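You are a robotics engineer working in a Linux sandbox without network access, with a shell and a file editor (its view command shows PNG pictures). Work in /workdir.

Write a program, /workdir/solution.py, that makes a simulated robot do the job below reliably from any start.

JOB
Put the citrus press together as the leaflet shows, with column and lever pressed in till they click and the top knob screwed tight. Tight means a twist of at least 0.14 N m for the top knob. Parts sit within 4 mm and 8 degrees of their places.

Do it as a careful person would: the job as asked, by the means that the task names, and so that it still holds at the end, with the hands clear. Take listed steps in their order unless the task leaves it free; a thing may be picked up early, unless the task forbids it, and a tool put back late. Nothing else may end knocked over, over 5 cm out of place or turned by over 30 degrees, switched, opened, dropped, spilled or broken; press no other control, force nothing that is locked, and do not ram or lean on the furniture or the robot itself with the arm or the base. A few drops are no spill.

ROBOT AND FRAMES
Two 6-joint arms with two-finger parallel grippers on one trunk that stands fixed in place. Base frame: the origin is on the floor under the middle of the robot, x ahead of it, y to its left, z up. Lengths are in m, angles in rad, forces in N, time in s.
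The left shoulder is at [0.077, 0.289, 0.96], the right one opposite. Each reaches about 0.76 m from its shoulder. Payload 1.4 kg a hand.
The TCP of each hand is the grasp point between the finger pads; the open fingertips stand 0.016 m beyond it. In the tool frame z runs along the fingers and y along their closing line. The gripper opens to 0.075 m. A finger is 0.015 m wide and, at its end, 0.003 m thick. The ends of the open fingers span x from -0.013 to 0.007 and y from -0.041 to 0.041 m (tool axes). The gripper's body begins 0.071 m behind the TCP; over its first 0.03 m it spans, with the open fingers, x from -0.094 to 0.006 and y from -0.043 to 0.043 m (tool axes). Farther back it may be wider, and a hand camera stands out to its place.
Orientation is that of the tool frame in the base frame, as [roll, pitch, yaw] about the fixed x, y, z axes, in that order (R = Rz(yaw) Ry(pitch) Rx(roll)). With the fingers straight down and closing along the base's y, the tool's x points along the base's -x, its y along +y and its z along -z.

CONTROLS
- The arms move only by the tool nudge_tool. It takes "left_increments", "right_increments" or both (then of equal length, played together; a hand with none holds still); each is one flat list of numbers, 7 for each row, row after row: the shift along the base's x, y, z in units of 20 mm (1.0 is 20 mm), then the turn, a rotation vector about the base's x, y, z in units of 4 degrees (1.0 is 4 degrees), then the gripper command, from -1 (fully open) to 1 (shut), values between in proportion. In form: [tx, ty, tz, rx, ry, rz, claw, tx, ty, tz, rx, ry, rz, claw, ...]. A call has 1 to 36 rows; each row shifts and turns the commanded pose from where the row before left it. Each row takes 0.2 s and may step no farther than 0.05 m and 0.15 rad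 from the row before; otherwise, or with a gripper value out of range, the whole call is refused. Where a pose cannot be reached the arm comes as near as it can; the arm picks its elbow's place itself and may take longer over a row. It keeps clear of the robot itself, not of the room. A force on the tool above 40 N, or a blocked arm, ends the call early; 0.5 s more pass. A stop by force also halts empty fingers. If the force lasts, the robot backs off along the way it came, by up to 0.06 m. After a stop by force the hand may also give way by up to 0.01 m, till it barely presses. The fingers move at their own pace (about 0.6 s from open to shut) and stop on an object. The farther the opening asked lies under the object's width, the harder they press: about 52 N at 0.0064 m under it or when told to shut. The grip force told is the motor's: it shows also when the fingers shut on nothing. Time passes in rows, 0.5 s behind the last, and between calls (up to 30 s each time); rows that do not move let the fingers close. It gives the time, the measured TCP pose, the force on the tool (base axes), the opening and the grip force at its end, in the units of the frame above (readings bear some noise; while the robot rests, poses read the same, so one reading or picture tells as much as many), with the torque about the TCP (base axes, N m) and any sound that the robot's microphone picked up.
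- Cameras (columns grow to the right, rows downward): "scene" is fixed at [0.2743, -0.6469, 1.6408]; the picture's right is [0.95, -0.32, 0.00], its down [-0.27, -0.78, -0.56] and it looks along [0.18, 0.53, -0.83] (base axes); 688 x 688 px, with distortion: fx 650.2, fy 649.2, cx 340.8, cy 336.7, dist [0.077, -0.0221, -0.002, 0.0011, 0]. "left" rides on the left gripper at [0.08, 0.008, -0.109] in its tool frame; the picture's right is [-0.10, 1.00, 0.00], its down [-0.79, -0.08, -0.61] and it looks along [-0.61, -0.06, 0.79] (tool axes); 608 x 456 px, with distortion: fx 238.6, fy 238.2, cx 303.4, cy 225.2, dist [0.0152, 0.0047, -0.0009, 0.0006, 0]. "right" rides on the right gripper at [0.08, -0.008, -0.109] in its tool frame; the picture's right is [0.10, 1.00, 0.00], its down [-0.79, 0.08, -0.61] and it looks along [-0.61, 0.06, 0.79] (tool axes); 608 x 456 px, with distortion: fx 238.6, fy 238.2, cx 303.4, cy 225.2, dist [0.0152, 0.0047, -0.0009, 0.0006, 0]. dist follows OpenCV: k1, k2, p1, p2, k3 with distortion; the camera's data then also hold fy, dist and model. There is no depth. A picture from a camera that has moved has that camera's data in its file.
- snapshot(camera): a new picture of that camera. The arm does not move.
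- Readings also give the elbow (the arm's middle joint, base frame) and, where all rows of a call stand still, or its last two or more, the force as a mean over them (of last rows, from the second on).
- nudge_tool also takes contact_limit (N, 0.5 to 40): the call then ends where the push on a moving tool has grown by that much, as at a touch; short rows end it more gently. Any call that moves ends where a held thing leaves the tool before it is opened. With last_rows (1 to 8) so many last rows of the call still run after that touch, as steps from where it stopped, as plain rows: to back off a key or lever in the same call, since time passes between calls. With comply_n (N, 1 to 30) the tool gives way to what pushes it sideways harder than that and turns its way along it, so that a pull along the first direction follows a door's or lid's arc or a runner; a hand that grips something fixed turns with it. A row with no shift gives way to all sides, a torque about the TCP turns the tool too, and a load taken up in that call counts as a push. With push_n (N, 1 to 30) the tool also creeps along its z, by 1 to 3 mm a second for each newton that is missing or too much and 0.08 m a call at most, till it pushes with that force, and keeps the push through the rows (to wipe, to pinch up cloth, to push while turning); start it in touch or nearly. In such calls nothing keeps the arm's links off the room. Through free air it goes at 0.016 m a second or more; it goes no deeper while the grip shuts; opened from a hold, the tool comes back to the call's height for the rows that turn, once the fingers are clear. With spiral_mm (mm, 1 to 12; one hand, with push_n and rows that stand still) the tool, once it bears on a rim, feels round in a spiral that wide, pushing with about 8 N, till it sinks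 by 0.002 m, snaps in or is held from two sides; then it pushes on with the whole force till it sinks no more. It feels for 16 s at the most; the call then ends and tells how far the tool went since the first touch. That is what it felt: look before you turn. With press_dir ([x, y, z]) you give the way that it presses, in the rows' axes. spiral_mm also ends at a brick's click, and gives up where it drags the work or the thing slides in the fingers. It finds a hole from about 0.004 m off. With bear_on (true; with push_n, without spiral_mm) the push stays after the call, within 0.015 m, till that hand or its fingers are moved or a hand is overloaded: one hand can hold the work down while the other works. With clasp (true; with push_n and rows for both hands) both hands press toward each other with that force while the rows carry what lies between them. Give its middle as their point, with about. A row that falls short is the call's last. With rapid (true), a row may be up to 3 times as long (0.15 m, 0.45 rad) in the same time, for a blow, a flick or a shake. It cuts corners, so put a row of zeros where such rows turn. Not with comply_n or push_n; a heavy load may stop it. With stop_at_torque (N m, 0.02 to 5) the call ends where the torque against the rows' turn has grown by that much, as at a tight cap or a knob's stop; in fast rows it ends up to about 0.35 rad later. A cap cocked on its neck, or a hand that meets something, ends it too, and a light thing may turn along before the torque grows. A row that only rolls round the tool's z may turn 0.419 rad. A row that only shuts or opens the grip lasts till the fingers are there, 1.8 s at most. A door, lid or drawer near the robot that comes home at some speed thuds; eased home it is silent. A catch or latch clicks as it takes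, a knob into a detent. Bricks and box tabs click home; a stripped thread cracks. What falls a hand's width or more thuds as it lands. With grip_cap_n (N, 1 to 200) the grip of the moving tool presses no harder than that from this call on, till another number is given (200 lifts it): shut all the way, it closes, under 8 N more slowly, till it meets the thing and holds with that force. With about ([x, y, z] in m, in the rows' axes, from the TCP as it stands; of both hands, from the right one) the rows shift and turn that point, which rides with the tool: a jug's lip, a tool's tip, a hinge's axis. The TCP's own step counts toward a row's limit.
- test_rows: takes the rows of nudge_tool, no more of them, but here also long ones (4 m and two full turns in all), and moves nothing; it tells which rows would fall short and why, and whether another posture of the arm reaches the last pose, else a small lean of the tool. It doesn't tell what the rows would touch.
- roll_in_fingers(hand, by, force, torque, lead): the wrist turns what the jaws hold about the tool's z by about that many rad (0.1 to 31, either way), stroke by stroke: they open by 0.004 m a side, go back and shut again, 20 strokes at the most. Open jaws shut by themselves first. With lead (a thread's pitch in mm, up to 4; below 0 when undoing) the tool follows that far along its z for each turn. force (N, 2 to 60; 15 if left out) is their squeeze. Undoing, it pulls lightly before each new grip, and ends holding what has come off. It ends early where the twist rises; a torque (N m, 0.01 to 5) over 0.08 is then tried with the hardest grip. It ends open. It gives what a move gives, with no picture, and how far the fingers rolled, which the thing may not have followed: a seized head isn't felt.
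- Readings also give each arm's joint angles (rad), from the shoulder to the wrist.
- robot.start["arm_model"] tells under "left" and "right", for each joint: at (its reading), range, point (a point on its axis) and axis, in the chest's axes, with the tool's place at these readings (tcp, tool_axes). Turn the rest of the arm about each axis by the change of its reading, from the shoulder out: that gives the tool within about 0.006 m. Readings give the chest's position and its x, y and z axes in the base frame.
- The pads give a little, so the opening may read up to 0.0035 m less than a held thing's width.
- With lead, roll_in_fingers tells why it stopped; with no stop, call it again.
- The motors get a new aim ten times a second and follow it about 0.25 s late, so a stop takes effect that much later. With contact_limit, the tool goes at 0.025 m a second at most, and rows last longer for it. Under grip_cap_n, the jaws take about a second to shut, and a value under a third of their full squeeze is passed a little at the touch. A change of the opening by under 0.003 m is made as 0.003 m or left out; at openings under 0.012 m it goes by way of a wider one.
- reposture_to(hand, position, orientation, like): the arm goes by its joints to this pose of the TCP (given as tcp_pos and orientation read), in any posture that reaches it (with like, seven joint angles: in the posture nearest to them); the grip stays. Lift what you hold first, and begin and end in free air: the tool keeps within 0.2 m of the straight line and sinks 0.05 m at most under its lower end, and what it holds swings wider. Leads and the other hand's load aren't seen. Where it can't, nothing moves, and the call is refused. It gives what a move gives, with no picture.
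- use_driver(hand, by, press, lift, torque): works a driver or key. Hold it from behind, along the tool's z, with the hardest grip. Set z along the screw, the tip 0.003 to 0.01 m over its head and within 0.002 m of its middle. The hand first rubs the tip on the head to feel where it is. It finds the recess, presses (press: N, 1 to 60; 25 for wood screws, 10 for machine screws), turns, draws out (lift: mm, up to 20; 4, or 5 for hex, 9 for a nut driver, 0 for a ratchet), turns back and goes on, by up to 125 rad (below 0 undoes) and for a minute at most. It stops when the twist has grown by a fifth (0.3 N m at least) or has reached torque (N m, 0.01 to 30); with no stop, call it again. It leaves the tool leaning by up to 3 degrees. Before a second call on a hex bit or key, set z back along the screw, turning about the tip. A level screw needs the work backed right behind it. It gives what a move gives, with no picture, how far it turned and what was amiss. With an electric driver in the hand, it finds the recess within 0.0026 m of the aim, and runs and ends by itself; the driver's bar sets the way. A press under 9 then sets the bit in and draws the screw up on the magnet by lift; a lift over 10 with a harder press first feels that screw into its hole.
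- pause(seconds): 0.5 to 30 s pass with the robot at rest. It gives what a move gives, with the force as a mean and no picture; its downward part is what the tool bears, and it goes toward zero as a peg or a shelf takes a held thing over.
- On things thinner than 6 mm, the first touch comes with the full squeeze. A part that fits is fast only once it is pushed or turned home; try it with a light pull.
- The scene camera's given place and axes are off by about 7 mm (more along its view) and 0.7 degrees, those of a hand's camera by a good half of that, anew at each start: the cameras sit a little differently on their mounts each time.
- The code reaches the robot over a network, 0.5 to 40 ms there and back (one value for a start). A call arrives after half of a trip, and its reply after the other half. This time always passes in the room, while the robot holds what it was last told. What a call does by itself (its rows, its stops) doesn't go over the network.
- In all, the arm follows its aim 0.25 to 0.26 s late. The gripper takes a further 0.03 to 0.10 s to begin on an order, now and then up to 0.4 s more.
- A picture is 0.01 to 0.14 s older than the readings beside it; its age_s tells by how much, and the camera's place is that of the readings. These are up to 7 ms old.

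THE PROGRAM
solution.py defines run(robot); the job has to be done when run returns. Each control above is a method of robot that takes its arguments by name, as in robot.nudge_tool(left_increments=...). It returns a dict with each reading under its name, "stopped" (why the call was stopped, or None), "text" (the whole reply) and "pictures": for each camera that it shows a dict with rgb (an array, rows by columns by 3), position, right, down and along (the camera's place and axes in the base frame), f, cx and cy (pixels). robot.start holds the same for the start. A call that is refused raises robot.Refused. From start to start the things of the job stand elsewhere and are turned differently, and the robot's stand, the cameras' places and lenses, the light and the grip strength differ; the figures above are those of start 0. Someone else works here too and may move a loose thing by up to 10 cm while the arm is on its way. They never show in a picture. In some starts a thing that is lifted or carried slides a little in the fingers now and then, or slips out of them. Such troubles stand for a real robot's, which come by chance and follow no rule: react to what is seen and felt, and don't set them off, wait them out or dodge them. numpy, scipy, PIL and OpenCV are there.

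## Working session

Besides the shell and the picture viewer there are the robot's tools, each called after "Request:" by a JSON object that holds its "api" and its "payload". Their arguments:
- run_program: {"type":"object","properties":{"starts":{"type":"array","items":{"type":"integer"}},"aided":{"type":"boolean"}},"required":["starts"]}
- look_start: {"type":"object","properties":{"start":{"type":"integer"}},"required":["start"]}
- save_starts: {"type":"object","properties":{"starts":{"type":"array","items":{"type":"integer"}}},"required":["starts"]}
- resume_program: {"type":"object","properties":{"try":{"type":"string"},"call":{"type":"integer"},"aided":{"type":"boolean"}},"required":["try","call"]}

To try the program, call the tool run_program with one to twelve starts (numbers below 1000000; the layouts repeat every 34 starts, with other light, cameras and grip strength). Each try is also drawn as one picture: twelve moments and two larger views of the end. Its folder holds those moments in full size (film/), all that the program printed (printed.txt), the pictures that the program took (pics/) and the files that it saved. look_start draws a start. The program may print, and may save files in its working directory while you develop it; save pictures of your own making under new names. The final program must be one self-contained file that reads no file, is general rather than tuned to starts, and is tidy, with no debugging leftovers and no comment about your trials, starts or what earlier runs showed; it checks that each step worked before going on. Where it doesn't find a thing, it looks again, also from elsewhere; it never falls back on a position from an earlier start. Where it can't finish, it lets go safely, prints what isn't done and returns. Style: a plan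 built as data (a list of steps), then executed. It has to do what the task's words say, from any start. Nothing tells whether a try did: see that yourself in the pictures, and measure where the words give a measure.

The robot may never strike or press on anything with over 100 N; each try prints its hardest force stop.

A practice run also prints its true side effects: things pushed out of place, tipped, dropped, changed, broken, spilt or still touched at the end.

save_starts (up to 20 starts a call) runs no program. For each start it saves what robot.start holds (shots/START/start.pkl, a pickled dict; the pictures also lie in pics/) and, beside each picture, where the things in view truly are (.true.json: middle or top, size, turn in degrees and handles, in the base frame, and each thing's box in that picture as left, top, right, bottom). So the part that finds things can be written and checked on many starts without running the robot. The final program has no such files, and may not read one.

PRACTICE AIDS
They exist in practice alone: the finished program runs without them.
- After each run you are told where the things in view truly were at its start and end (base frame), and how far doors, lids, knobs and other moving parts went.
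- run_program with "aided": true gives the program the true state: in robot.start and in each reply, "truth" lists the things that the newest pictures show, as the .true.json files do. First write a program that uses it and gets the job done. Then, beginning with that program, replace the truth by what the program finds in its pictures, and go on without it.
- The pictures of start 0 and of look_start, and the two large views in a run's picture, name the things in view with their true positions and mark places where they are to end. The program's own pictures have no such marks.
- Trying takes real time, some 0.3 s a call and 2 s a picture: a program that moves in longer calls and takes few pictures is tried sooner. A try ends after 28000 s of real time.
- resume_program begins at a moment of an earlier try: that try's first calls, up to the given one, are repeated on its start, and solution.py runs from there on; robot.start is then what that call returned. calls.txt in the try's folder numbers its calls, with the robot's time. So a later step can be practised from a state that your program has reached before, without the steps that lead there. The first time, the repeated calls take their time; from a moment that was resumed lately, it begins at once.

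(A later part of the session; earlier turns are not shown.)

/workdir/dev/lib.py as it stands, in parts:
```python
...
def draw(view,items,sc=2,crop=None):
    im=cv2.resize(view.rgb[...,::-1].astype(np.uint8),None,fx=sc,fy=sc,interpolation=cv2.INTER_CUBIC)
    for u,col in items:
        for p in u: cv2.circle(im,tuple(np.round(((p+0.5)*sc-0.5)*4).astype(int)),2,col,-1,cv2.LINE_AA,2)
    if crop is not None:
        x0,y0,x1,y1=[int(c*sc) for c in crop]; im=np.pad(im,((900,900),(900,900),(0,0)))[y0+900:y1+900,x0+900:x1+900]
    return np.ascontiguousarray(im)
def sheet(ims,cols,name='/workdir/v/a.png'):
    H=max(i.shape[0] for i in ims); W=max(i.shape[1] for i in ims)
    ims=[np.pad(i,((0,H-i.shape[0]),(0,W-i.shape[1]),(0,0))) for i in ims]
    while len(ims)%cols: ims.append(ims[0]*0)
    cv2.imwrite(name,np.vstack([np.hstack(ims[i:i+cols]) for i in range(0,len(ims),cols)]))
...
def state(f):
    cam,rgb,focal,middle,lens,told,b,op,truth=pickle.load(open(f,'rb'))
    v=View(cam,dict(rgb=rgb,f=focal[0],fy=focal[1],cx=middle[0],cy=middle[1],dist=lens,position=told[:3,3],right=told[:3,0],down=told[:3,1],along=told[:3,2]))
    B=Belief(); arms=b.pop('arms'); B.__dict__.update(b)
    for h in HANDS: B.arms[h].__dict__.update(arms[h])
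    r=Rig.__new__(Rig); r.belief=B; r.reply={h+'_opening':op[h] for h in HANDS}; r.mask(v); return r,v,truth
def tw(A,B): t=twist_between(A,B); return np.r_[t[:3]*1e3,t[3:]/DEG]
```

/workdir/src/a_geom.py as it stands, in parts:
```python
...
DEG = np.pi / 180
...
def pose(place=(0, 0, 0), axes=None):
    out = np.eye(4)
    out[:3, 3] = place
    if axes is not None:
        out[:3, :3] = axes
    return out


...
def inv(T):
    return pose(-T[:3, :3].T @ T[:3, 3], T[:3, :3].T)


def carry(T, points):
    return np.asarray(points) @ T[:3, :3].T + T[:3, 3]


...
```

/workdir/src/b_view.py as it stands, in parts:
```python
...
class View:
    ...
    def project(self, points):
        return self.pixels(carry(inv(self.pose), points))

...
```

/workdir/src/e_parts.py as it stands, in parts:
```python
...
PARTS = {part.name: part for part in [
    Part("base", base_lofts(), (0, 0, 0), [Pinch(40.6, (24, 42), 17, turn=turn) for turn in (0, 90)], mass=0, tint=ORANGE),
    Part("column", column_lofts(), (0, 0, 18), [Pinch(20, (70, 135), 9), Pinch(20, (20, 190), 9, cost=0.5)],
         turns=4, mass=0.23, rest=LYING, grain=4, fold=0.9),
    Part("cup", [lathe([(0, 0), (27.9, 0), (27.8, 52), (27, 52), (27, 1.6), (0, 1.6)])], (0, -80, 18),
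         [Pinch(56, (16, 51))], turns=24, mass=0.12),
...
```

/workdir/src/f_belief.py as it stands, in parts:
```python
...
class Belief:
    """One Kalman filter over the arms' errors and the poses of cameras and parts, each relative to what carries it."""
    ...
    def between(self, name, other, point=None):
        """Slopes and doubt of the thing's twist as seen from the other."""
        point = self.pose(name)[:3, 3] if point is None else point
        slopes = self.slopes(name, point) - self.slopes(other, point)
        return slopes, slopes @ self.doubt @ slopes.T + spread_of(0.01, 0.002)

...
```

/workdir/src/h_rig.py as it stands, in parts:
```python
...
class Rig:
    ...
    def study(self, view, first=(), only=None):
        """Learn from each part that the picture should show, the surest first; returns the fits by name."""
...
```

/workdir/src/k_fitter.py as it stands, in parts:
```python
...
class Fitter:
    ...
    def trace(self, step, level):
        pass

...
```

View /workdir/v/a.png

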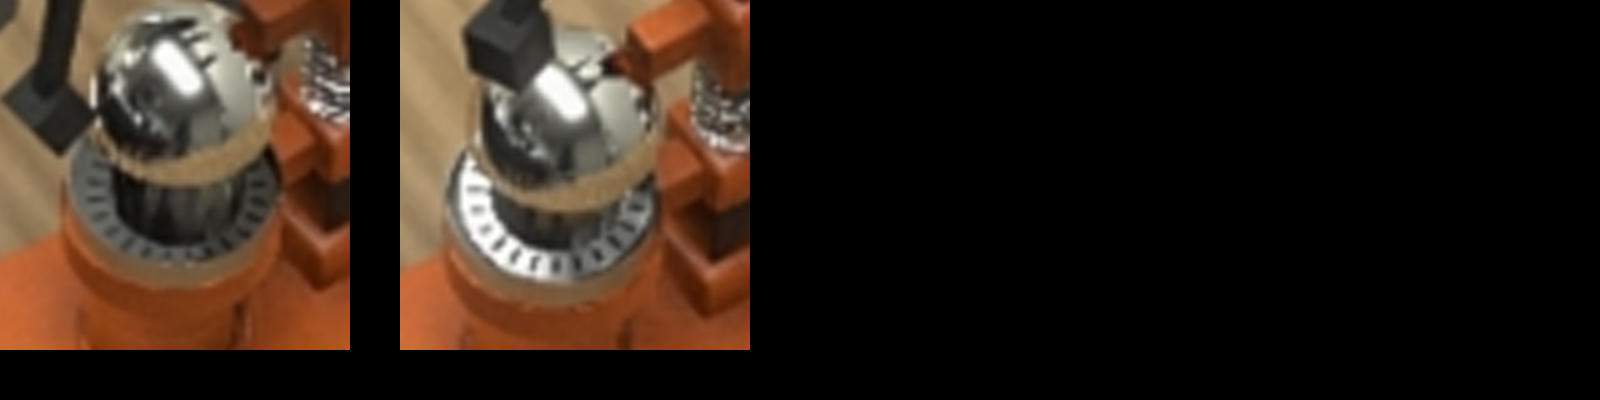

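```bash
cd /workdir; W=150 dev/lg 035_start21 "===== column" 200 | grep -E " look |SNAG|DONE|best|watch" | cut -c1-150 | head -48
```

```text
 143.1 look 58 scene lea:0.73/2.6 hea:0.55/0.3 bas:0.61/0.4 fun:0.62/0.4 rin:0.63/1.0 str:0.69/0.7 cup:0.59/0.8 spa:0.77/0.2 lev:0.66/1.1 kno:0.71/0.2
 143.1 best column left skew 0 cost 0.8 final True w 20 at [ 0. -21. 108.8] pick (-86, 0) place (-76, 90) [ 583.8 -238.7] calls 0
 154.4 look 62 left lea:0.91/2.5 rin:0.82/3.2 col:0.80/0.4 spr:0.48/0.8 spa:0.71/1.7
 156.1 look 64 left lea:0.81/2.2 rin:0.66/4.6 col:0.76/0.6 spa:0.62/2.3 spr:0.49/0.5
 160.9 look 69 left lea:0.88/2.3 rin:0.81/1.8 col:0.81/0.7 spa:0.78/0.7 spr:0.49/0.5
 160.9 best column left skew 0 cost 0.0 final True w 20 at [ -0. -19.8 107.9] pick (-85, 0) place (-76, 90) [ 583.8 -238.7] calls 0
 167.1 look 71 left lea:0.72/5.3 col:0.75/0.2 hea:0.78/1.8
 172.9 watch True [-198.9 -74.8 55.5] calls 1
 172.9 look 74 right lea:0.74/3.5 bas:0.66/1.4 col:0.79/3.3 rin:0.74/1.1 spa:0.73/0.8 kno:0.68/0.2 buf:0.90/0.3
 172.9 look 75 left lea:0.73/2.0 col:0.81/0.3 hea:0.58/0.9 str:0.75/0.4 fun:0.62/0.7
 192.9 look 88 right lea:0.78/1.4 bas:0.68/0.6 col:0.82/4.1 rin:0.72/0.3 spa:0.75/0.5 kno:0.69/0.1 buf:0.84/0.2
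 192.9 look 89 left lea:0.74/2.2 col:0.72/1.2 hea:0.48/2.2 str:0.68/0.7 fun:0.63/1.1
 212.2 look 101 right lea:0.80/1.2 bas:0.66/0.6 col:0.84/5.2 rin:0.75/0.5 spa:0.72/0.4 kno:0.63/0.3 buf:0.80/0.3
 212.2 look 102 left lea:0.71/3.6 col:0.75/4.3 hea:0.59/1.1 str!:0.30/0.2 fun:0.58/3.1
 233.0 look 116 right lea:0.77/1.4 bas:0.67/0.7 rin:0.74/0.6 col:0.84/4.7 spa:0.75/0.5 kno:0.66/0.6 buf:0.81/0.3
 233.0 look 117 left lea:0.73/1.5 col:0.74/4.2 hea:0.46/1.2 str:0.52/0.2 fun:0.66/1.0
 254.0 SNAG the column does not go in
 259.7 look 134 scene lea:0.70/2.9 bas:0.69/0.3 hea:0.55/0.2 str:0.72/0.4 cup:0.60/0.5 spa:0.78/0.1 lev:0.67/0.6 col!:0.29/2.0 fun:0.53/2.7 kno:0.72/0
 261.4 best column left skew 0 cost 0.6 final True w 20 at [ -0.7 -19.2 109.7] pick (-81, 90) place (-81, 91) [ 583.8 -238.7] calls 0
 262.6 look 137 left lea:0.69/3.8 col:0.77/1.0
 268.1 watch True [-198.8 -74.6 55.7] calls 1
 268.1 look 140 right lea:0.84/2.0 bas:0.69/0.9 col:0.81/5.2 rin:0.76/0.7 spa:0.70/0.4 kno:0.67/0.3 buf:0.85/0.1
 268.1 look 141 left lea:0.77/1.0 col:0.76/4.0 hea:0.65/1.7 str:0.49/0.6 fun:0.50/1.3
 288.9 look 155 right lea:0.80/1.4 bas:0.69/0.7 rin:0.73/0.6 col:0.84/4.5 spa:0.71/0.4 kno:0.62/0.6 buf:0.84/0.2
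 288.9 look 156 left lea:0.75/4.3 col:0.76/4.3 hea:0.51/1.7 fun:0.69/0.3 str:0.49/0.2
 310.7 look 171 right lea:0.85/0.4 bas:0.69/0.5 rin:0.74/0.2 col:0.87/4.2 spa:0.73/0.3 kno:0.64/0.1 buf:0.88/0.1
 310.7 look 172 left lea:0.76/4.1 col:0.76/4.2 hea:0.72/0.7 str:0.48/0.4 fun:0.59/0.5
 333.5 look 187 right lea:0.82/0.9 bas:0.68/0.6 rin:0.73/0.4 col:0.84/4.6 spa:0.70/0.5 kno:0.62/0.5 buf:0.85/0.1
 333.5 look 188 left lea:0.73/2.0 col:0.77/4.0 hea:0.62/0.6 str:0.62/0.7 fun:0.66/0.6
 355.3 SNAG the column does not go in
 361.0 look 206 scene lea:0.75/1.9 bas:0.68/0.2 hea:0.55/0.1 str:0.73/0.3 fun:0.58/0.6 cup:0.61/0.5 spa:0.77/0.1 lev:0.68/0.5 col!:0.25/1.7 kno:0.71/0
 362.6 best column left skew 0 cost 2.1 final False w 20 at [ -0.8 -19.4 109.8] pick (-81, 89) place (-72, 0) [367.3 167.9] calls 0
 370.4 look 209 left lea:0.99/0.4 rin:0.82/3.5 col:0.82/1.2 spr:0.56/0.4
 377.1 look 216 left lea:0.99/0.2 rin:0.84/1.8 spr:0.51/1.0 col:0.74/1.5
 377.1 best column left skew 0 cost 0.8 final True w 20 at [ -0. 21. 108.8] pick (-72, 0) place (-76, 90) [ 583.8 -238.5] calls 0
 380.0 look 219 left lea:0.93/1.5 rin:0.73/4.5 col:0.79/0.3 spr:0.48/0.4 buf:0.84/0.7
 381.3 look 221 left lea:0.92/1.4 rin:0.77/2.4 col:0.76/0.2 spr:0.55/0.4
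 387.6 look 228 left lea:0.96/0.4 rin:0.81/2.4 col:0.81/1.8 spr!:0.25/0.2 buf:0.87/0.7
 387.6 best column left skew 0 cost 0.0 final True w 20 at [ -0.1 23.4 111.5] pick (-72, 0) place (-76, 93) [ 583.8 -238.5] calls 0
 394.6 look 230 left lea:0.78/1.6 col:0.71/2.1
 400.4 watch True [-200. -74.6 55.5] calls 1
 400.4 look 233 right lea:0.88/0.6 bas:0.71/0.5 rin:0.73/0.4 col:0.83/3.8 spa:0.75/0.2 kno:0.66/0.2 buf:0.89/0.1
 400.4 look 234 left lea:0.75/1.9 col:0.73/0.2 hea:0.58/1.8 str:0.77/0.6 fun:0.47/0.9
 419.9 look 246 right lea:0.82/1.5 bas:0.69/1.2 col:0.84/4.1 rin:0.71/0.9 spa:0.74/0.4 kno:0.62/0.6 buf:0.89/0.3
 419.9 look 247 left lea:0.73/4.3 col:0.73/1.9 hea:0.55/1.2 fun:0.63/0.5 str:0.57/0.9
 439.9 look 260 right lea:0.88/0.4 bas:0.68/0.5 col:0.88/3.2 rin:0.73/0.3 spa:0.80/0.1 kno:0.66/0.3 buf:0.86/0.1
 439.9 look 261 left lea:0.82/2.0 col:0.64/2.6 hea:0.62/0.9 str:0.48/0.4 fun:0.44/1.3
 461.5 look 276 right bas:0.68/0.6 lea:0.87/2.0 col:0.84/4.5 rin:0.74/0.4 spa:0.76/0.3 kno:0.66/0.2 buf:0.84/0.1
```

```bash
cd /workdir; cat > dev/t16.py <<'E'
from lib import *
R='/workdir/runs/'+sys.argv[1]+'/o/'; name=sys.argv[2]; ims=[]
_sg=Belief.sight
def sg(B,view,n,need=0.33):
    h=B.carrier[name]; a=inv(B.pose('base'))@B.pose(name); l=B.local[name].copy(); f=_sg(B,view,n,need)
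    print('   ',n,f.seen,'%.2f/%.1f'%(f.support,f.surprise),'tw',np.r_[f.twist[:3]*1e3,f.twist[3:]/DEG],'-> moves',tw(a,inv(B.pose('base'))@B.pose(name)),'inhand',tw(l,B.local[name])[:3]); return f
Belief.sight=sg
for f in sys.argv[3:]:
    r,v,_=state(glob.glob(R+f.zfill(4)+'_*.pkl')[0]); r.missed=dict.fromkeys(PARTS,0); B=r.belief
    print(f,v.camera,'sd',np.sqrt(np.diag(B.between(name,'base')[1]))*[1e3,1e3,1e3,57,57,57])
    F=r.study(v,[name,'base']); v.pose=B.pose(v.camera+' camera')
    ims.append(draw(v,[(v.project(carry(B.pose(n),f.trace.points)),(0,255,0)) for n,f in F.items() if f.seen],1)[:340])
sheet(ims,2)
E
python dev/t16.py 035_start21 column 74 75 101 102
```

```text
74 right sd [0.88 1.3  1.7  0.51 0.22 0.72]
    leaflet 192 0.74/3.5 tw [-1.3   4.46  0.39  0.22  0.25  0.54] -> moves [-0.25 -0.04 -0.07 -0.03  0.    0.07] inhand [ 0.01  0.   -0.  ]
    base 508 0.66/1.4 tw [ 0.23  0.57 -0.38 -0.04 -0.04 -0.06] -> moves [ 0.06 -0.06  0.02  0.    0.02 -0.  ] inhand [-0. -0.  0.]
    column 256 0.79/3.3 tw [-0.56  0.49 -1.87 -0.23 -0.02  2.12] -> moves [-0.59 -0.33 -1.88 -0.04 -0.23  2.09] inhand [ 1.58  0.4  -0.31]
    ring arm 128 0.74/1.1 tw [ 0.47 -0.03 -0.59 -0.08 -0.01 -0.05] -> moves [ 0.01  0.    0.1  -0.    0.06  0.01] inhand [-0.12 -0.   -0.07]
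    spacer 62 0.73/0.8 tw [-0.08 -0.16 -0.17  0.    0.04 -0.02] -> moves [-0.05  0.03  0.03  0.   -0.01  0.01] inhand [-0.02  0.    0.01]
    knob 73 0.68/0.2 tw [ 0.01  0.08 -0.03  0.   -0.    0.2 ] -> moves [ 0.01 -0.01  0.01  0.   -0.   -0.01] inhand [-0.01 -0.    0.01]
    buffer 15 0.90/0.3 tw [ 0.04 -0.02 -0.1  -0.01  0.01  0.03] -> moves [ 0.01 -0.    0.01 -0.    0.01  0.  ] inhand [-0.01 -0.   -0.01]
75 left sd [0.71 0.42 0.44 0.17 0.17 0.43]
    leaflet 206 0.73/2.0 tw [-0.96  0.37 -0.34 -0.03  0.14  0.19] -> moves [-0.03  0.37 -0.04  0.06 -0.   -0.05] inhand [ 0.07  0.01 -0.04]
    column 219 0.81/0.3 tw [ 0.02 -0.07  0.13  0.   -0.01 -0.03] -> moves [ 0.03 -0.05  0.06  0.01 -0.01 -0.02] inhand [-0.13  0.    0.07]
    head 78 0.58/0.9 tw [ 0.15  0.07 -0.23 -0.03 -0.08 -0.02] -> moves [ 0.02 -0.19  0.05 -0.05 -0.01  0.02] inhand [ 0.15 -0.    0.04]
    strainer 23 0.75/0.4 tw [ 0.2  -0.19 -0.04 -0.   -0.    0.05] -> moves [-0.01  0.01  0.01 -0.   -0.01 -0.01] inhand [0.01 0.   0.05]
    funnel 79 0.62/0.7 tw [ 0.2  -0.05 -0.09  0.03 -0.03  0.1 ] -> moves [-0.   -0.13  0.03 -0.02 -0.01  0.01] inhand [-0.07  0.    0.07]
101 right sd [0.72 0.58 0.59 0.19 0.19 0.41]
    leaflet 191 0.80/1.2 tw [-0.05 -0.11  0.18  0.03  0.04  0.  ] -> moves [-0.   -0.04 -0.03 -0.01  0.    0.01] inhand [ 0.    0.   -0.01]
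    base 493 0.66/0.6 tw [ 0.09 -0.05 -0.06 -0.01 -0.   -0.  ] -> moves [-0.05 -0.02  0.03  0.    0.01 -0.  ] inhand [-0.01 -0.   -0.02]
    column 255 0.84/5.2 tw [ 0.25  2.65 -3.17  0.38  0.23  3.33] -> moves [-2.51  0.88 -3.17 -0.13  0.43  3.33] inhand [ 3.16  0.64 -2.56]
    ring arm 134 0.75/0.5 tw [ 0.12  0.   -0.04 -0.    0.01 -0.02] -> moves [-0.01 -0.    0.01 -0.    0.    0.  ] inhand [-0.   -0.   -0.01]
    spacer 62 0.72/0.4 tw [-0.   -0.09 -0.03 -0.    0.    0.01] -> moves [-0.02  0.01  0.    0.   -0.    0.01] inhand [-0.    0.   -0.01]
    knob 72 0.63/0.3 tw [-0.08 -0.05  0.02 -0.   -0.    0.03] -> moves [-0.01  0.01 -0.01  0.    0.    0.01] inhand [ 0.01  0.   -0.  ]
    buffer 26 0.80/0.3 tw [ 0.09 -0.01  0.02  0.   -0.    0.07] -> moves [-0. -0.  0. -0. -0.  0.] inhand [ 0. -0.  0.]
102 left sd [1.08 0.56 0.56 0.26 0.48 0.41]
    leaflet 184 0.71/3.6 tw [-0.15  1.06  1.32 -0.18 -0.11  0.24] -> moves [ 0.01 -0.08 -0.   -0.12 -0.01 -0.08] inhand [-0.69  0.07 -0.07]
    column 310 0.75/4.3 tw [-0.34 -3.3   2.68 -0.26 -0.03 -2.68] -> moves [ 3.15 -1.12  2.67 -0.03 -0.26 -2.65] inhand [-2.69 -0.87  3.2 ]
    head 82 0.59/1.1 tw [ 0.57 -0.32 -0.22  0.03 -0.03  0.03] -> moves [-0.29 -0.28  0.05 -0.04 -0.01 -0.03] inhand [-0.03  0.    0.01]
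    strainer 23 0.30/0.2 tw [-0.06  0.06  0.02 -0.    0.   -0.05] -> moves [0. 0. 0. 0. 0. 0.] inhand [0. 0. 0.]
    funnel 145 0.58/3.1 tw [ -9.2  -23.4    0.59   0.04   0.11   0.1 ] -> moves [ 0.03  0.1  -0.25  0.06 -0.03 -0.01] inhand [-0.04  0.   -0.02]
```

View /workdir/v/a.png

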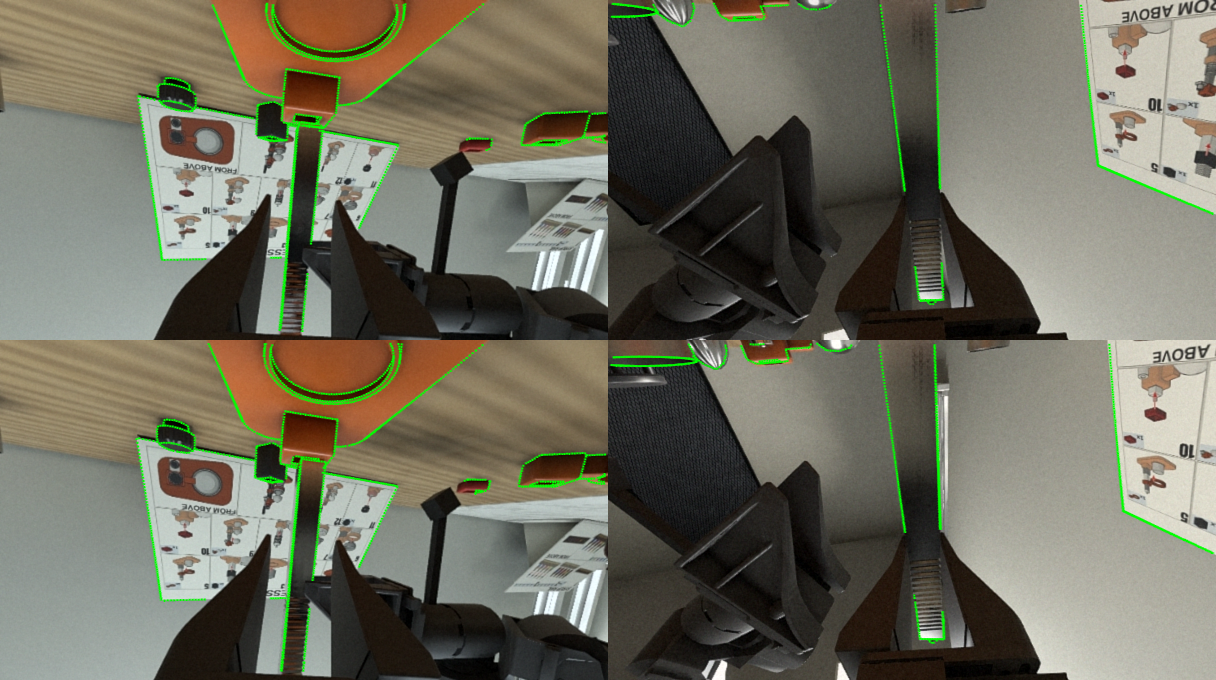

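```bash
cd /workdir; wc -l src/*.py dev/*.py; cat dev/build.py; cat dev/gkey; ls runs | tail -20
```

```text
   216 src/a_geom.py
   294 src/b_view.py
    23 src/c_hand.py
   141 src/d_arm.py
   166 src/e_parts.py
   158 src/f_belief.py
   125 src/g_room.py
   275 src/g_ways.py
   263 src/h_rig.py
   245 src/i_finder.py
   155 src/j_hands.py
   371 src/k_fitter.py
    20 dev/aid.py
    30 dev/boxcal.py
    11 dev/build.py
    55 dev/cadm.py
    59 dev/cfit.py
    10 dev/crops.py
    30 dev/e1.py
    11 dev/e10.py
    28 dev/e2.py
    21 dev/e3.py
     6 dev/e4.py
    32 dev/e5.py
    37 dev/e6.py
    19 dev/e7.py
    13 dev/e8.py
    17 dev/e9.py
    46 dev/efit.py
     7 dev/fr.py
    32 dev/gfit.py
   120 dev/hook.py
    25 dev/kin.py
    12 dev/leaf.py
    45 dev/lib.py
    12 dev/mont.py
    29 dev/sfit.py
     9 dev/show.py
    19 dev/stats.py
    13 dev/sv.py
    14 dev/t1.py
    37 dev/t10.py
    21 dev/t11.py
    18 dev/t12.py
    10 dev/t13.py
    18 dev/t14.py
    16 dev/t15.py
    13 dev/t16.py
    11 dev/t2.py
    11 dev/t3.py
    14 dev/t4.py
    16 dev/t5.py
    27 dev/t6.py
     5 dev/t7.py
    15 dev/t8.py
    25 dev/t9.py
    79 dev/x0.py
  3550 total
# usage: build.py [dev files...]  -> solution.py
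import sys,glob,hashlib,os,subprocess
src=''.join(open(f).read() for f in sorted(glob.glob('/workdir/src/*.py')))
if len(sys.argv)>1:
    key=open('/workdir/dev/gkey').read().strip(); f=f'/workdir/dev/gr_{key}.pkl'
    if not os.path.exists(f): subprocess.run(['python','-c','import sys;sys.path.insert(0,"/workdir/dev");from lib import *;cached()'])
    src+=f'\n_GRASPS={f!r}\n'+''.join(open('/workdir/dev/'+f+'.py').read() for f in sys.argv[1:])
else:
    import re
    src=re.sub(r'(?m)^ *(log|self\.trace)\(.*\n','',src).replace('    def trace(self, step, level):\n        pass\n\n','')
open('/workdir/solution.py','w').write(src); compile(src,'s','exec'); print(len(src.splitlines()),'lines')
h1
033_start106
033_start108
033_start111
033_start113
033_start115
033_start117
033_start120
033_start123
033_start127
033_start131
034_start3
034_start4
034_start7
034_start8
035_start0
035_start1
035_start14
035_start21
035_start28
035_start7
```

```bash
cd /workdir; cat src/k_fitter.py
```

```text
# ---------------------------------------------------------------- mounting

@dataclass
class Handle:
    """Where a standing part is pinched to press it in: a height on it, the point of the tool that goes there, the opening."""
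    height: float
    point: tuple
    opening: float


@dataclass
class Step:
    """A part goes onto its host. It meets the host `entry` above its seat, is brought in `rise` above it and comes to rest at
    `rest` before it is pressed in by its handle or screwed down."""
    part: str
    host: str
    entry: float
    rise: float
    rest: float = 0.0
    grip: float = 200
    handle: Handle = None
    screwed: bool = False


class Fitter:
    def __init__(self, rig):
        self.rig, self.belief, self.hands, self.finder = rig, rig.belief, Hands(rig), Finder(rig)
        self.area, self.clicks_before, self.tried = None, 0, []

    def stand_back(self):
        """Put back what is still held, and get both hands clear."""
        rig, hands = self.rig, self.hands
        with suppress(Snag):
            if hands.holds():
                hands.set_down(hands.origin)
        for hand in HANDS:
            with suppress(Snag):
                if not (hands.holds() and hands.held.hand == hand):
                    hands.free(hand)
                    rig.park(hand)

    def carry_out(self, action, step):
        """Do one entry of the plan, and after a snag take stock and try anew."""
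        self.tried, snagged = [], False
        for _ in range(ATTEMPTS):
            try:
                if snagged:
                    self.take_stock(step)
                return action(self, step)
            except Snag as snag:
                print(f"{step.part}: {snag}")
                log('SNAG',snag)
                snagged = True
        raise Snag(f"the {step.part} gives too much trouble")

    def survey(self, _):
        """Find all things, and learn how the arms' readings are off."""
        self.finder.search()
        for hand in HANDS:
            self.finder.calibrate(hand)
        self.area = cv2.convexHull(np.vstack([carry(self.belief.pose(step.part), PARTS[step.part].hull)[:, :2]
                                              for step in (BASE, *STEPS)]).astype(np.float32))[:, 0]

    def bring_near(self, step):
        """Move a part to a free spot if those that go on before it would cut it off."""
        coming = [(PARTS[before.part], self.seat(before)) for before in STEPS[:STEPS.index(step)]]

        def ways():
            return Ways(self.belief, step.part, self.seat(step), step.rise, self.area, self.hands.held, self.tried, coming)

        self.finder.search()
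        leg = not self.hands.held and ways().gets_cut_off() and ways().best(direct=False)
        if leg:
            self.tried.append(leg)
            self.hands.take(step.part, leg, step.grip)
        if self.hands.held:
            leg = ways().best(direct=False)
            self.hands.set_down(leg.goal if leg else self.hands.origin)

    def fit(self, step):
        """Mount a part and make it fast."""
        self.get_bearings(step)
        if self.hands.held or not self.seated(step):
            self.mount(step)
        if step.handle and not self.clicked():
            self.press_home(step)
        if step.screwed:
            self.screw(step)
        self.belief.hand_over(step.part, step.host)

    def get_bearings(self, step):
        """Find anew whatever is no longer seen where it was."""
        rig, belief, finder = self.rig, self.belief, self.finder
        rig.look("scene")
        if rig.missed["base"] > 1:
            finder.find_base(finder.tour([], ()))
        if not self.hands.held:
            finder.search()
            for name in belief.parts(None):
                if rig.missed[name] > 1 and name != "base" and not (name == step.part and self.seated(step)):
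                    spot = carry(belief.pose(name), PARTS[name].mesh.centre)
                    log('doubted',name)
                    belief.forget(name)
                    finder.search(finder.close_ups(spot), [name])

    def take_stock(self, step):
        """After a snag: get the hands free and find out where the part has got to."""
        rig, hands, belief, name = self.rig, self.hands, self.belief, step.part
        for hand in HANDS:
            rig.anchor(hand)
        if hands.holds():
            return rig.park(other_hand(hands.held.hand))
        last = belief.pose(name) if name in belief.local else None
        if hands.held:
            hands.give_up()
        for hand in HANDS:
            hands.free(hand)
        if last is None or self.area is None:
            return
        seat = self.seat(step)
        belief.forget(name)
        on_host = np.linalg.norm(last[:2, 3] - seat[:2, 3]) < 0.02
        views = self.finder.close_ups(carry(seat, PARTS[name].mesh.centre) if on_host else
                                      np.r_[carry(last, PARTS[name].mesh.centre)[:2], TABLE_TOP + 0.02])
        heights = np.arange(step.rest, min(last[2, 3] - seat[2, 3], step.entry) + 0.012, 0.012)
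        if not (on_host and self.finder.find_among(name, [last] + [raised(seat, height) for height in heights], views)):
            self.finder.search(views, [name])

    def seat(self, step):
        """The pose that the part is to have, reckoned from its host."""
        host, base = PARTS[step.host], self.belief.pose("base")
        if self.belief.carrier.get(step.host) is None:
            return base @ PARTS[step.part].seat
        frame = min(self.belief.pose(step.host) @ host.alike @ inv(host.seat), key=lambda T: gap(T, base)[1])
        if host.turns > 4:
            frame = pose(self.belief.pose(step.host)[:3, 3], base[:3, :3]) @ inv(host.seat)
        return frame @ PARTS[step.part].seat

    def off_seat(self, step):
        seat, lies = self.seat(step), self.belief.pose(step.part)
        return min((twist_between(seat, T) for T in lies @ PARTS[step.part].alike), key=lambda twist: twist[3:] @ twist[3:])

    def seated(self, step):
        off = self.off_seat(step)
        return np.linalg.norm(off[:2]) < 0.0035 and -0.004 < off[2] < step.rest + 0.0035 and np.linalg.norm(off[3:]) < 7 * DEG

    def mount(self, step):
        """Take the part and bring it to its seat, by way of the table if no one grasp will do."""
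        rig, hands = self.rig, self.hands
        for _ in range(8):
            off = self.off_seat(step)
            if hands.held and np.linalg.norm(off[:2]) < 0.015 and off[2] < step.rise - 0.005:
                rig.slide(hands.held.hand, raised(rig.tool(hands.held.hand), step.rise - off[2]), 0.007)
            ways = Ways(self.belief, step.part, self.seat(step), step.rise, self.area, hands.held, self.tried)
            unfit = hands.held and (hands.held.skew or sum(leg is hands.held for leg in self.tried) > 2)
            leg = (unfit and ways.best(direct=False)) or ways.best()
            if leg is None:
                raise Snag(f"no way to bring the {step.part} to its seat")
            self.tried.append(hands.held or leg)
            if not hands.held:
                hands.take(step.part, leg, step.grip)
            elif leg.final:
                return self.insert(step, leg)
            else:
                hands.set_down(leg.goal)
        raise Snag(f"no grasp brings the {step.part} to its seat")

    def insert(self, step, leg):
        rig, hands, belief, hand, name = self.rig, self.hands, self.belief, leg.hand, step.part
        turn, helper = inv(self.seat(step)) @ leg.goal, other_hand(hand)

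        def at(height):
            return hands.tool_for(raised(self.seat(step) @ turn, height))

        def height():
            return self.off_seat(step)[2]

        def sunk_to(level, pushes):
            for force, stir in pushes:
                if height() < level:
                    break
                rig.trim(hand, -self.off_seat(step)[:3] * (1, 1, 0))
                rig.press(hand, at(height() - 0.001), force, stir, 2 + int(stir / 0.00025))
                self.trace(step, level)
            return height() < level

        hands.reach(hand, at(step.rise))
        hands.look_at_held()
        rig.slide(hand, at(step.entry + 0.008))
        watched = hands.watch(helper, carry(self.seat(step), (0, 0, step.entry + 0.005)), hand)
        self.clicks_before = rig.clicks
        for attempt in range(4):
            hands.check_hold()
            rig.look(helper if watched else "scene", [name, step.host])
            rig.look(hand, [name, step.host])
            if rig.missed["base"] > 1:
                raise Snag("the base is not where it was")
            rig.settle(hand, at(step.entry + 0.003), point=belief.local[name][:3, 3])
            rig.slide(hand, at(step.entry - 0.001), 0.002)
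            self.trace(step, step.entry - 0.001)
            if sunk_to(max(step.entry - 0.006, step.rest + 0.002), FEELING):
                break
            rig.slide(hand, at(step.entry + 0.008))
        else:
            raise Snag(f"the {name} does not go in")
        for level in np.arange(step.rest, height() - 0.002, 0.025)[::-1]:
            rig.slide(hand, at(level), 0.007)
            self.trace(step, level)
            if not sunk_to(level + 0.008, UNJAMMING):
                raise Snag(f"the {name} jams")
        rig.press(hand, at(step.rest), 4)
        self.trace(step, 0)
        if step.screwed:
            self.start_thread(hand, at(step.rest))
        elif step.handle:
            self.bear_down(hand, 21, 0.003)
        hands.let_go()
        hands.withdraw(hand)
        belief.loosen(name, spread_of((1, 1, 3), (1, 1, 1)))
        rig.look(hand, [name])
        if watched:
            rig.look(helper, [name])
        self.trace(step, 0)
        if not self.seated(step) or rig.missed[name] > 1:
            raise Snag(f"the {name} is not on its seat")

    def trace(self, step, level):
        pass

    def clicked(self):
        return self.rig.clicks > self.clicks_before

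    def bear_down(self, hand, most, give):
        """Push down harder and harder till a click is heard, the part slides in the fingers or the arm is strained too far."""
        rig, goal = self.rig, self.rig.tool(hand)
        for force in np.arange(9, min(most, 0.36 / rig.strain(hand, rig.joints(hand))), 3.7):
            if self.clicked() or rig.tool(hand)[2, 3] < goal[2, 3] - give - 0.002:
                break
            rig.jab(hand, goal, force)
            log('jab',force,tw(goal,rig.tool(hand)),self.clicked())

    def press_home(self, step):
        """Pinch a part that stands loose in its socket from above, and press it in."""
        rig, hands, belief, name, handle = self.rig, self.hands, self.belief, step.part, step.handle
        spot, options = carry(belief.pose(name), (0, 0, handle.height)), []
        for hand in HANDS:
            room = rig.room(hand, alone=True)
            for tilt, turn in itertools.product(np.arange(10, 91, 5) * DEG, np.arange(-90, 91, 15) * DEG):
                axes = aimed(np.arctan2(*(spot - SHOULDER[hand])[1::-1]) + turn, tilt)
                tool = pose(spot - axes @ handle.point, axes)
                q = room.arm.joints(np.array([tool, raised(tool, 0.03)]))
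                if leeway(q).min() > 0.2 and room.clearance(q, handle.opening, True).min() > 0.001:
                    options.append((rig.strain(hand, q[0]) * rig.chance.uniform(1, 1.2) + 0.001 * abs(turn), hand, tool))
        if not options:
            raise Snag(f"no way to press the {name} in")
        _, hand, tool = min(options, key=lambda option: option[0])
        grasp = inv(belief.pose(name)) @ tool
        rig.park(other_hand(hand))
        rig.jaws(hand, handle.opening, 200)
        hands.enter(hand, belief.pose(name) @ grasp, [name])
        rig.settle(hand, belief.pose(name) @ grasp, 0.001, tries=4)
        rig.jaws(hand, 0.0)
        self.bear_down(hand, 48, 0.007)
        rig.jaws(hand, handle.opening)
        hands.withdraw(hand)
        rig.look(hand, [name])
        if not self.clicked():
            raise Snag(f"the {name} does not click")

    def start_thread(self, hand, tool):
        """Turn the held knob onto its thread as far as the arm can."""
        rig, name = self.rig, self.hands.name
        axis, room = pose(self.belief.pose(name)[:3, 3]), rig.room(hand, [name])
        q = room.arm.joints(np.array([axis @ rot_z(-k * 6 * DEG) @ inv(axis) @ tool for k in range(1, 9)]))
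        able = leeway(q) > 0.15
        able[able] = room.clearance(q[able], rig.opening(hand) + PICK_GAP) > 0.008
        if able[0]:
            rig.follow(hand, q[np.cumprod(able) > 0])

    def screw(self, step):
        """Run the knob down with a light grip that slips when it is home, then twist it tight with a firm one."""
        rig, hands, belief, name = self.rig, self.hands, self.belief, step.part
        sweep = widest_sweep(belief, name)
        if sweep is None:
            raise Snag(f"no way to turn the {name}")
        hand, span, wide = sweep.hand, sweep.first - sweep.last, jaw_gap(sweep.width, PICK_GAP)
        middle = sweep.first - span / 2

        def at(angle):
            return sweep.tool(belief.pose(name)[:3, 3], angle)

        def swing(end):
            start = middle + wrap(heading(rig.tool(hand) @ inv(sweep.grasp)) - middle)
            angles = np.linspace(start, end, 2 + int(abs(end - start) / 0.125))[1:]
            return rig.follow(hand, belief.arms[hand].joints(np.array([at(angle) for angle in angles])))

        def regrip(end):
            rig.jaws(hand, wide, 200)
            ended = swing(end)
            if ended:
                raise Snag(ended)

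        def height():
            belief.loosen(name, spread_of((0.1, 0.1, 1.5), 0.1))
            rig.look(hand, [name])
            return self.off_seat(step)[2]

        def twisted_tight():
            start = middle + min(span / 2, 25 * DEG)
            swing(start)
            swing(start - 3 * DEG)
            idle = max(rig.twisting(hand), 0.05)
            rig.jaws(hand, 0.0, 40)
            for angle in start - np.arange(4 * DEG, min(span, 42 * DEG), 1.2 * DEG):
                if swing(angle) or rig.twisting(hand) > idle + TIGHT:
                    break
            tight = rig.twisting(hand) > idle + TIGHT
            log('tight',tight,idle,rig.twisting(hand),(start-angle)/DEG)
            regrip(middle)
            return tight

        rig.park(other_hand(hand))
        rig.jaws(hand, wide, 200)
        hands.enter(hand, at(middle), [name])
        for _ in range(14):
            rig.settle(hand, at(middle), 0.0015, 0.002, tries=2)
            to_go = height() / PITCH * 2 * np.pi
            log('to go',to_go)
            if to_go < 4 and twisted_tight():
                return hands.withdraw(hand)
            swing(sweep.first)
            strokes = int(np.clip(to_go / span + 1, 1, 9 / span + 1))
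            for stroke in range(strokes):
                rig.jaws(hand, 0.0, 12)
                swing(sweep.last)
                regrip(middle if stroke == strokes - 1 else sweep.first)
        raise Snag(f"the {name} does not get tight")


PITCH, TIGHT, ATTEMPTS = 1.25 * MM, 0.28, 8
FEELING = [(2, 0), (3, 0), (3, 0.001), (3, 0.0015), (4, 0.002), (4, 0.0035), (6, 0.002)]
UNJAMMING = [(5, 0), (7, 0.002), (10, 0.003)]

BASE = Step("base", "table", 0.0, 0.0)
STEPS = [
    Step("column", "base", 0.027, 0.045, rest=0.001, handle=Handle(0.211, (0.003, 0, 0.012), 0.022)),
    Step("cup", "base", 0.003, 0.03, grip=20),
    Step("spacer", "column", 0.177, 0.2),
    Step("ring arm", "column", 0.137, 0.16),
    Step("funnel", "ring arm", 0.022, 0.045, grip=30),
    Step("strainer", "funnel", 0.012, 0.04, grip=25),
    Step("spring", "column", 0.11, 0.133, grip=20),
    Step("head", "column", 0.062, 0.085),
    Step("buffer", "column", 0.017, 0.04, grip=20),
    Step("knob", "column", 0.012, 0.025, rest=0.008, screwed=True),
    Step("lever", "head", 0.0206, 0.035, rest=0.001, handle=Handle(0.108, (-0.003, 0, 0.004), 0.04)),
]
PLAN = [(Fitter.survey, BASE), *((Fitter.bring_near, step) for step in STEPS[1:]), *((Fitter.fit, step) for step in STEPS)]


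def run(robot):
    fitter, left = Fitter(Rig(robot)), list(PLAN)
    try:
        while left:
            fitter.carry_out(*left[0])
            left.pop(0)
    except Snag as snag:
        print(f"Stopped: {snag}. Not done: {', '.join(step.part for action, step in left if action is Fitter.fit)}.")
    fitter.stand_back()
```

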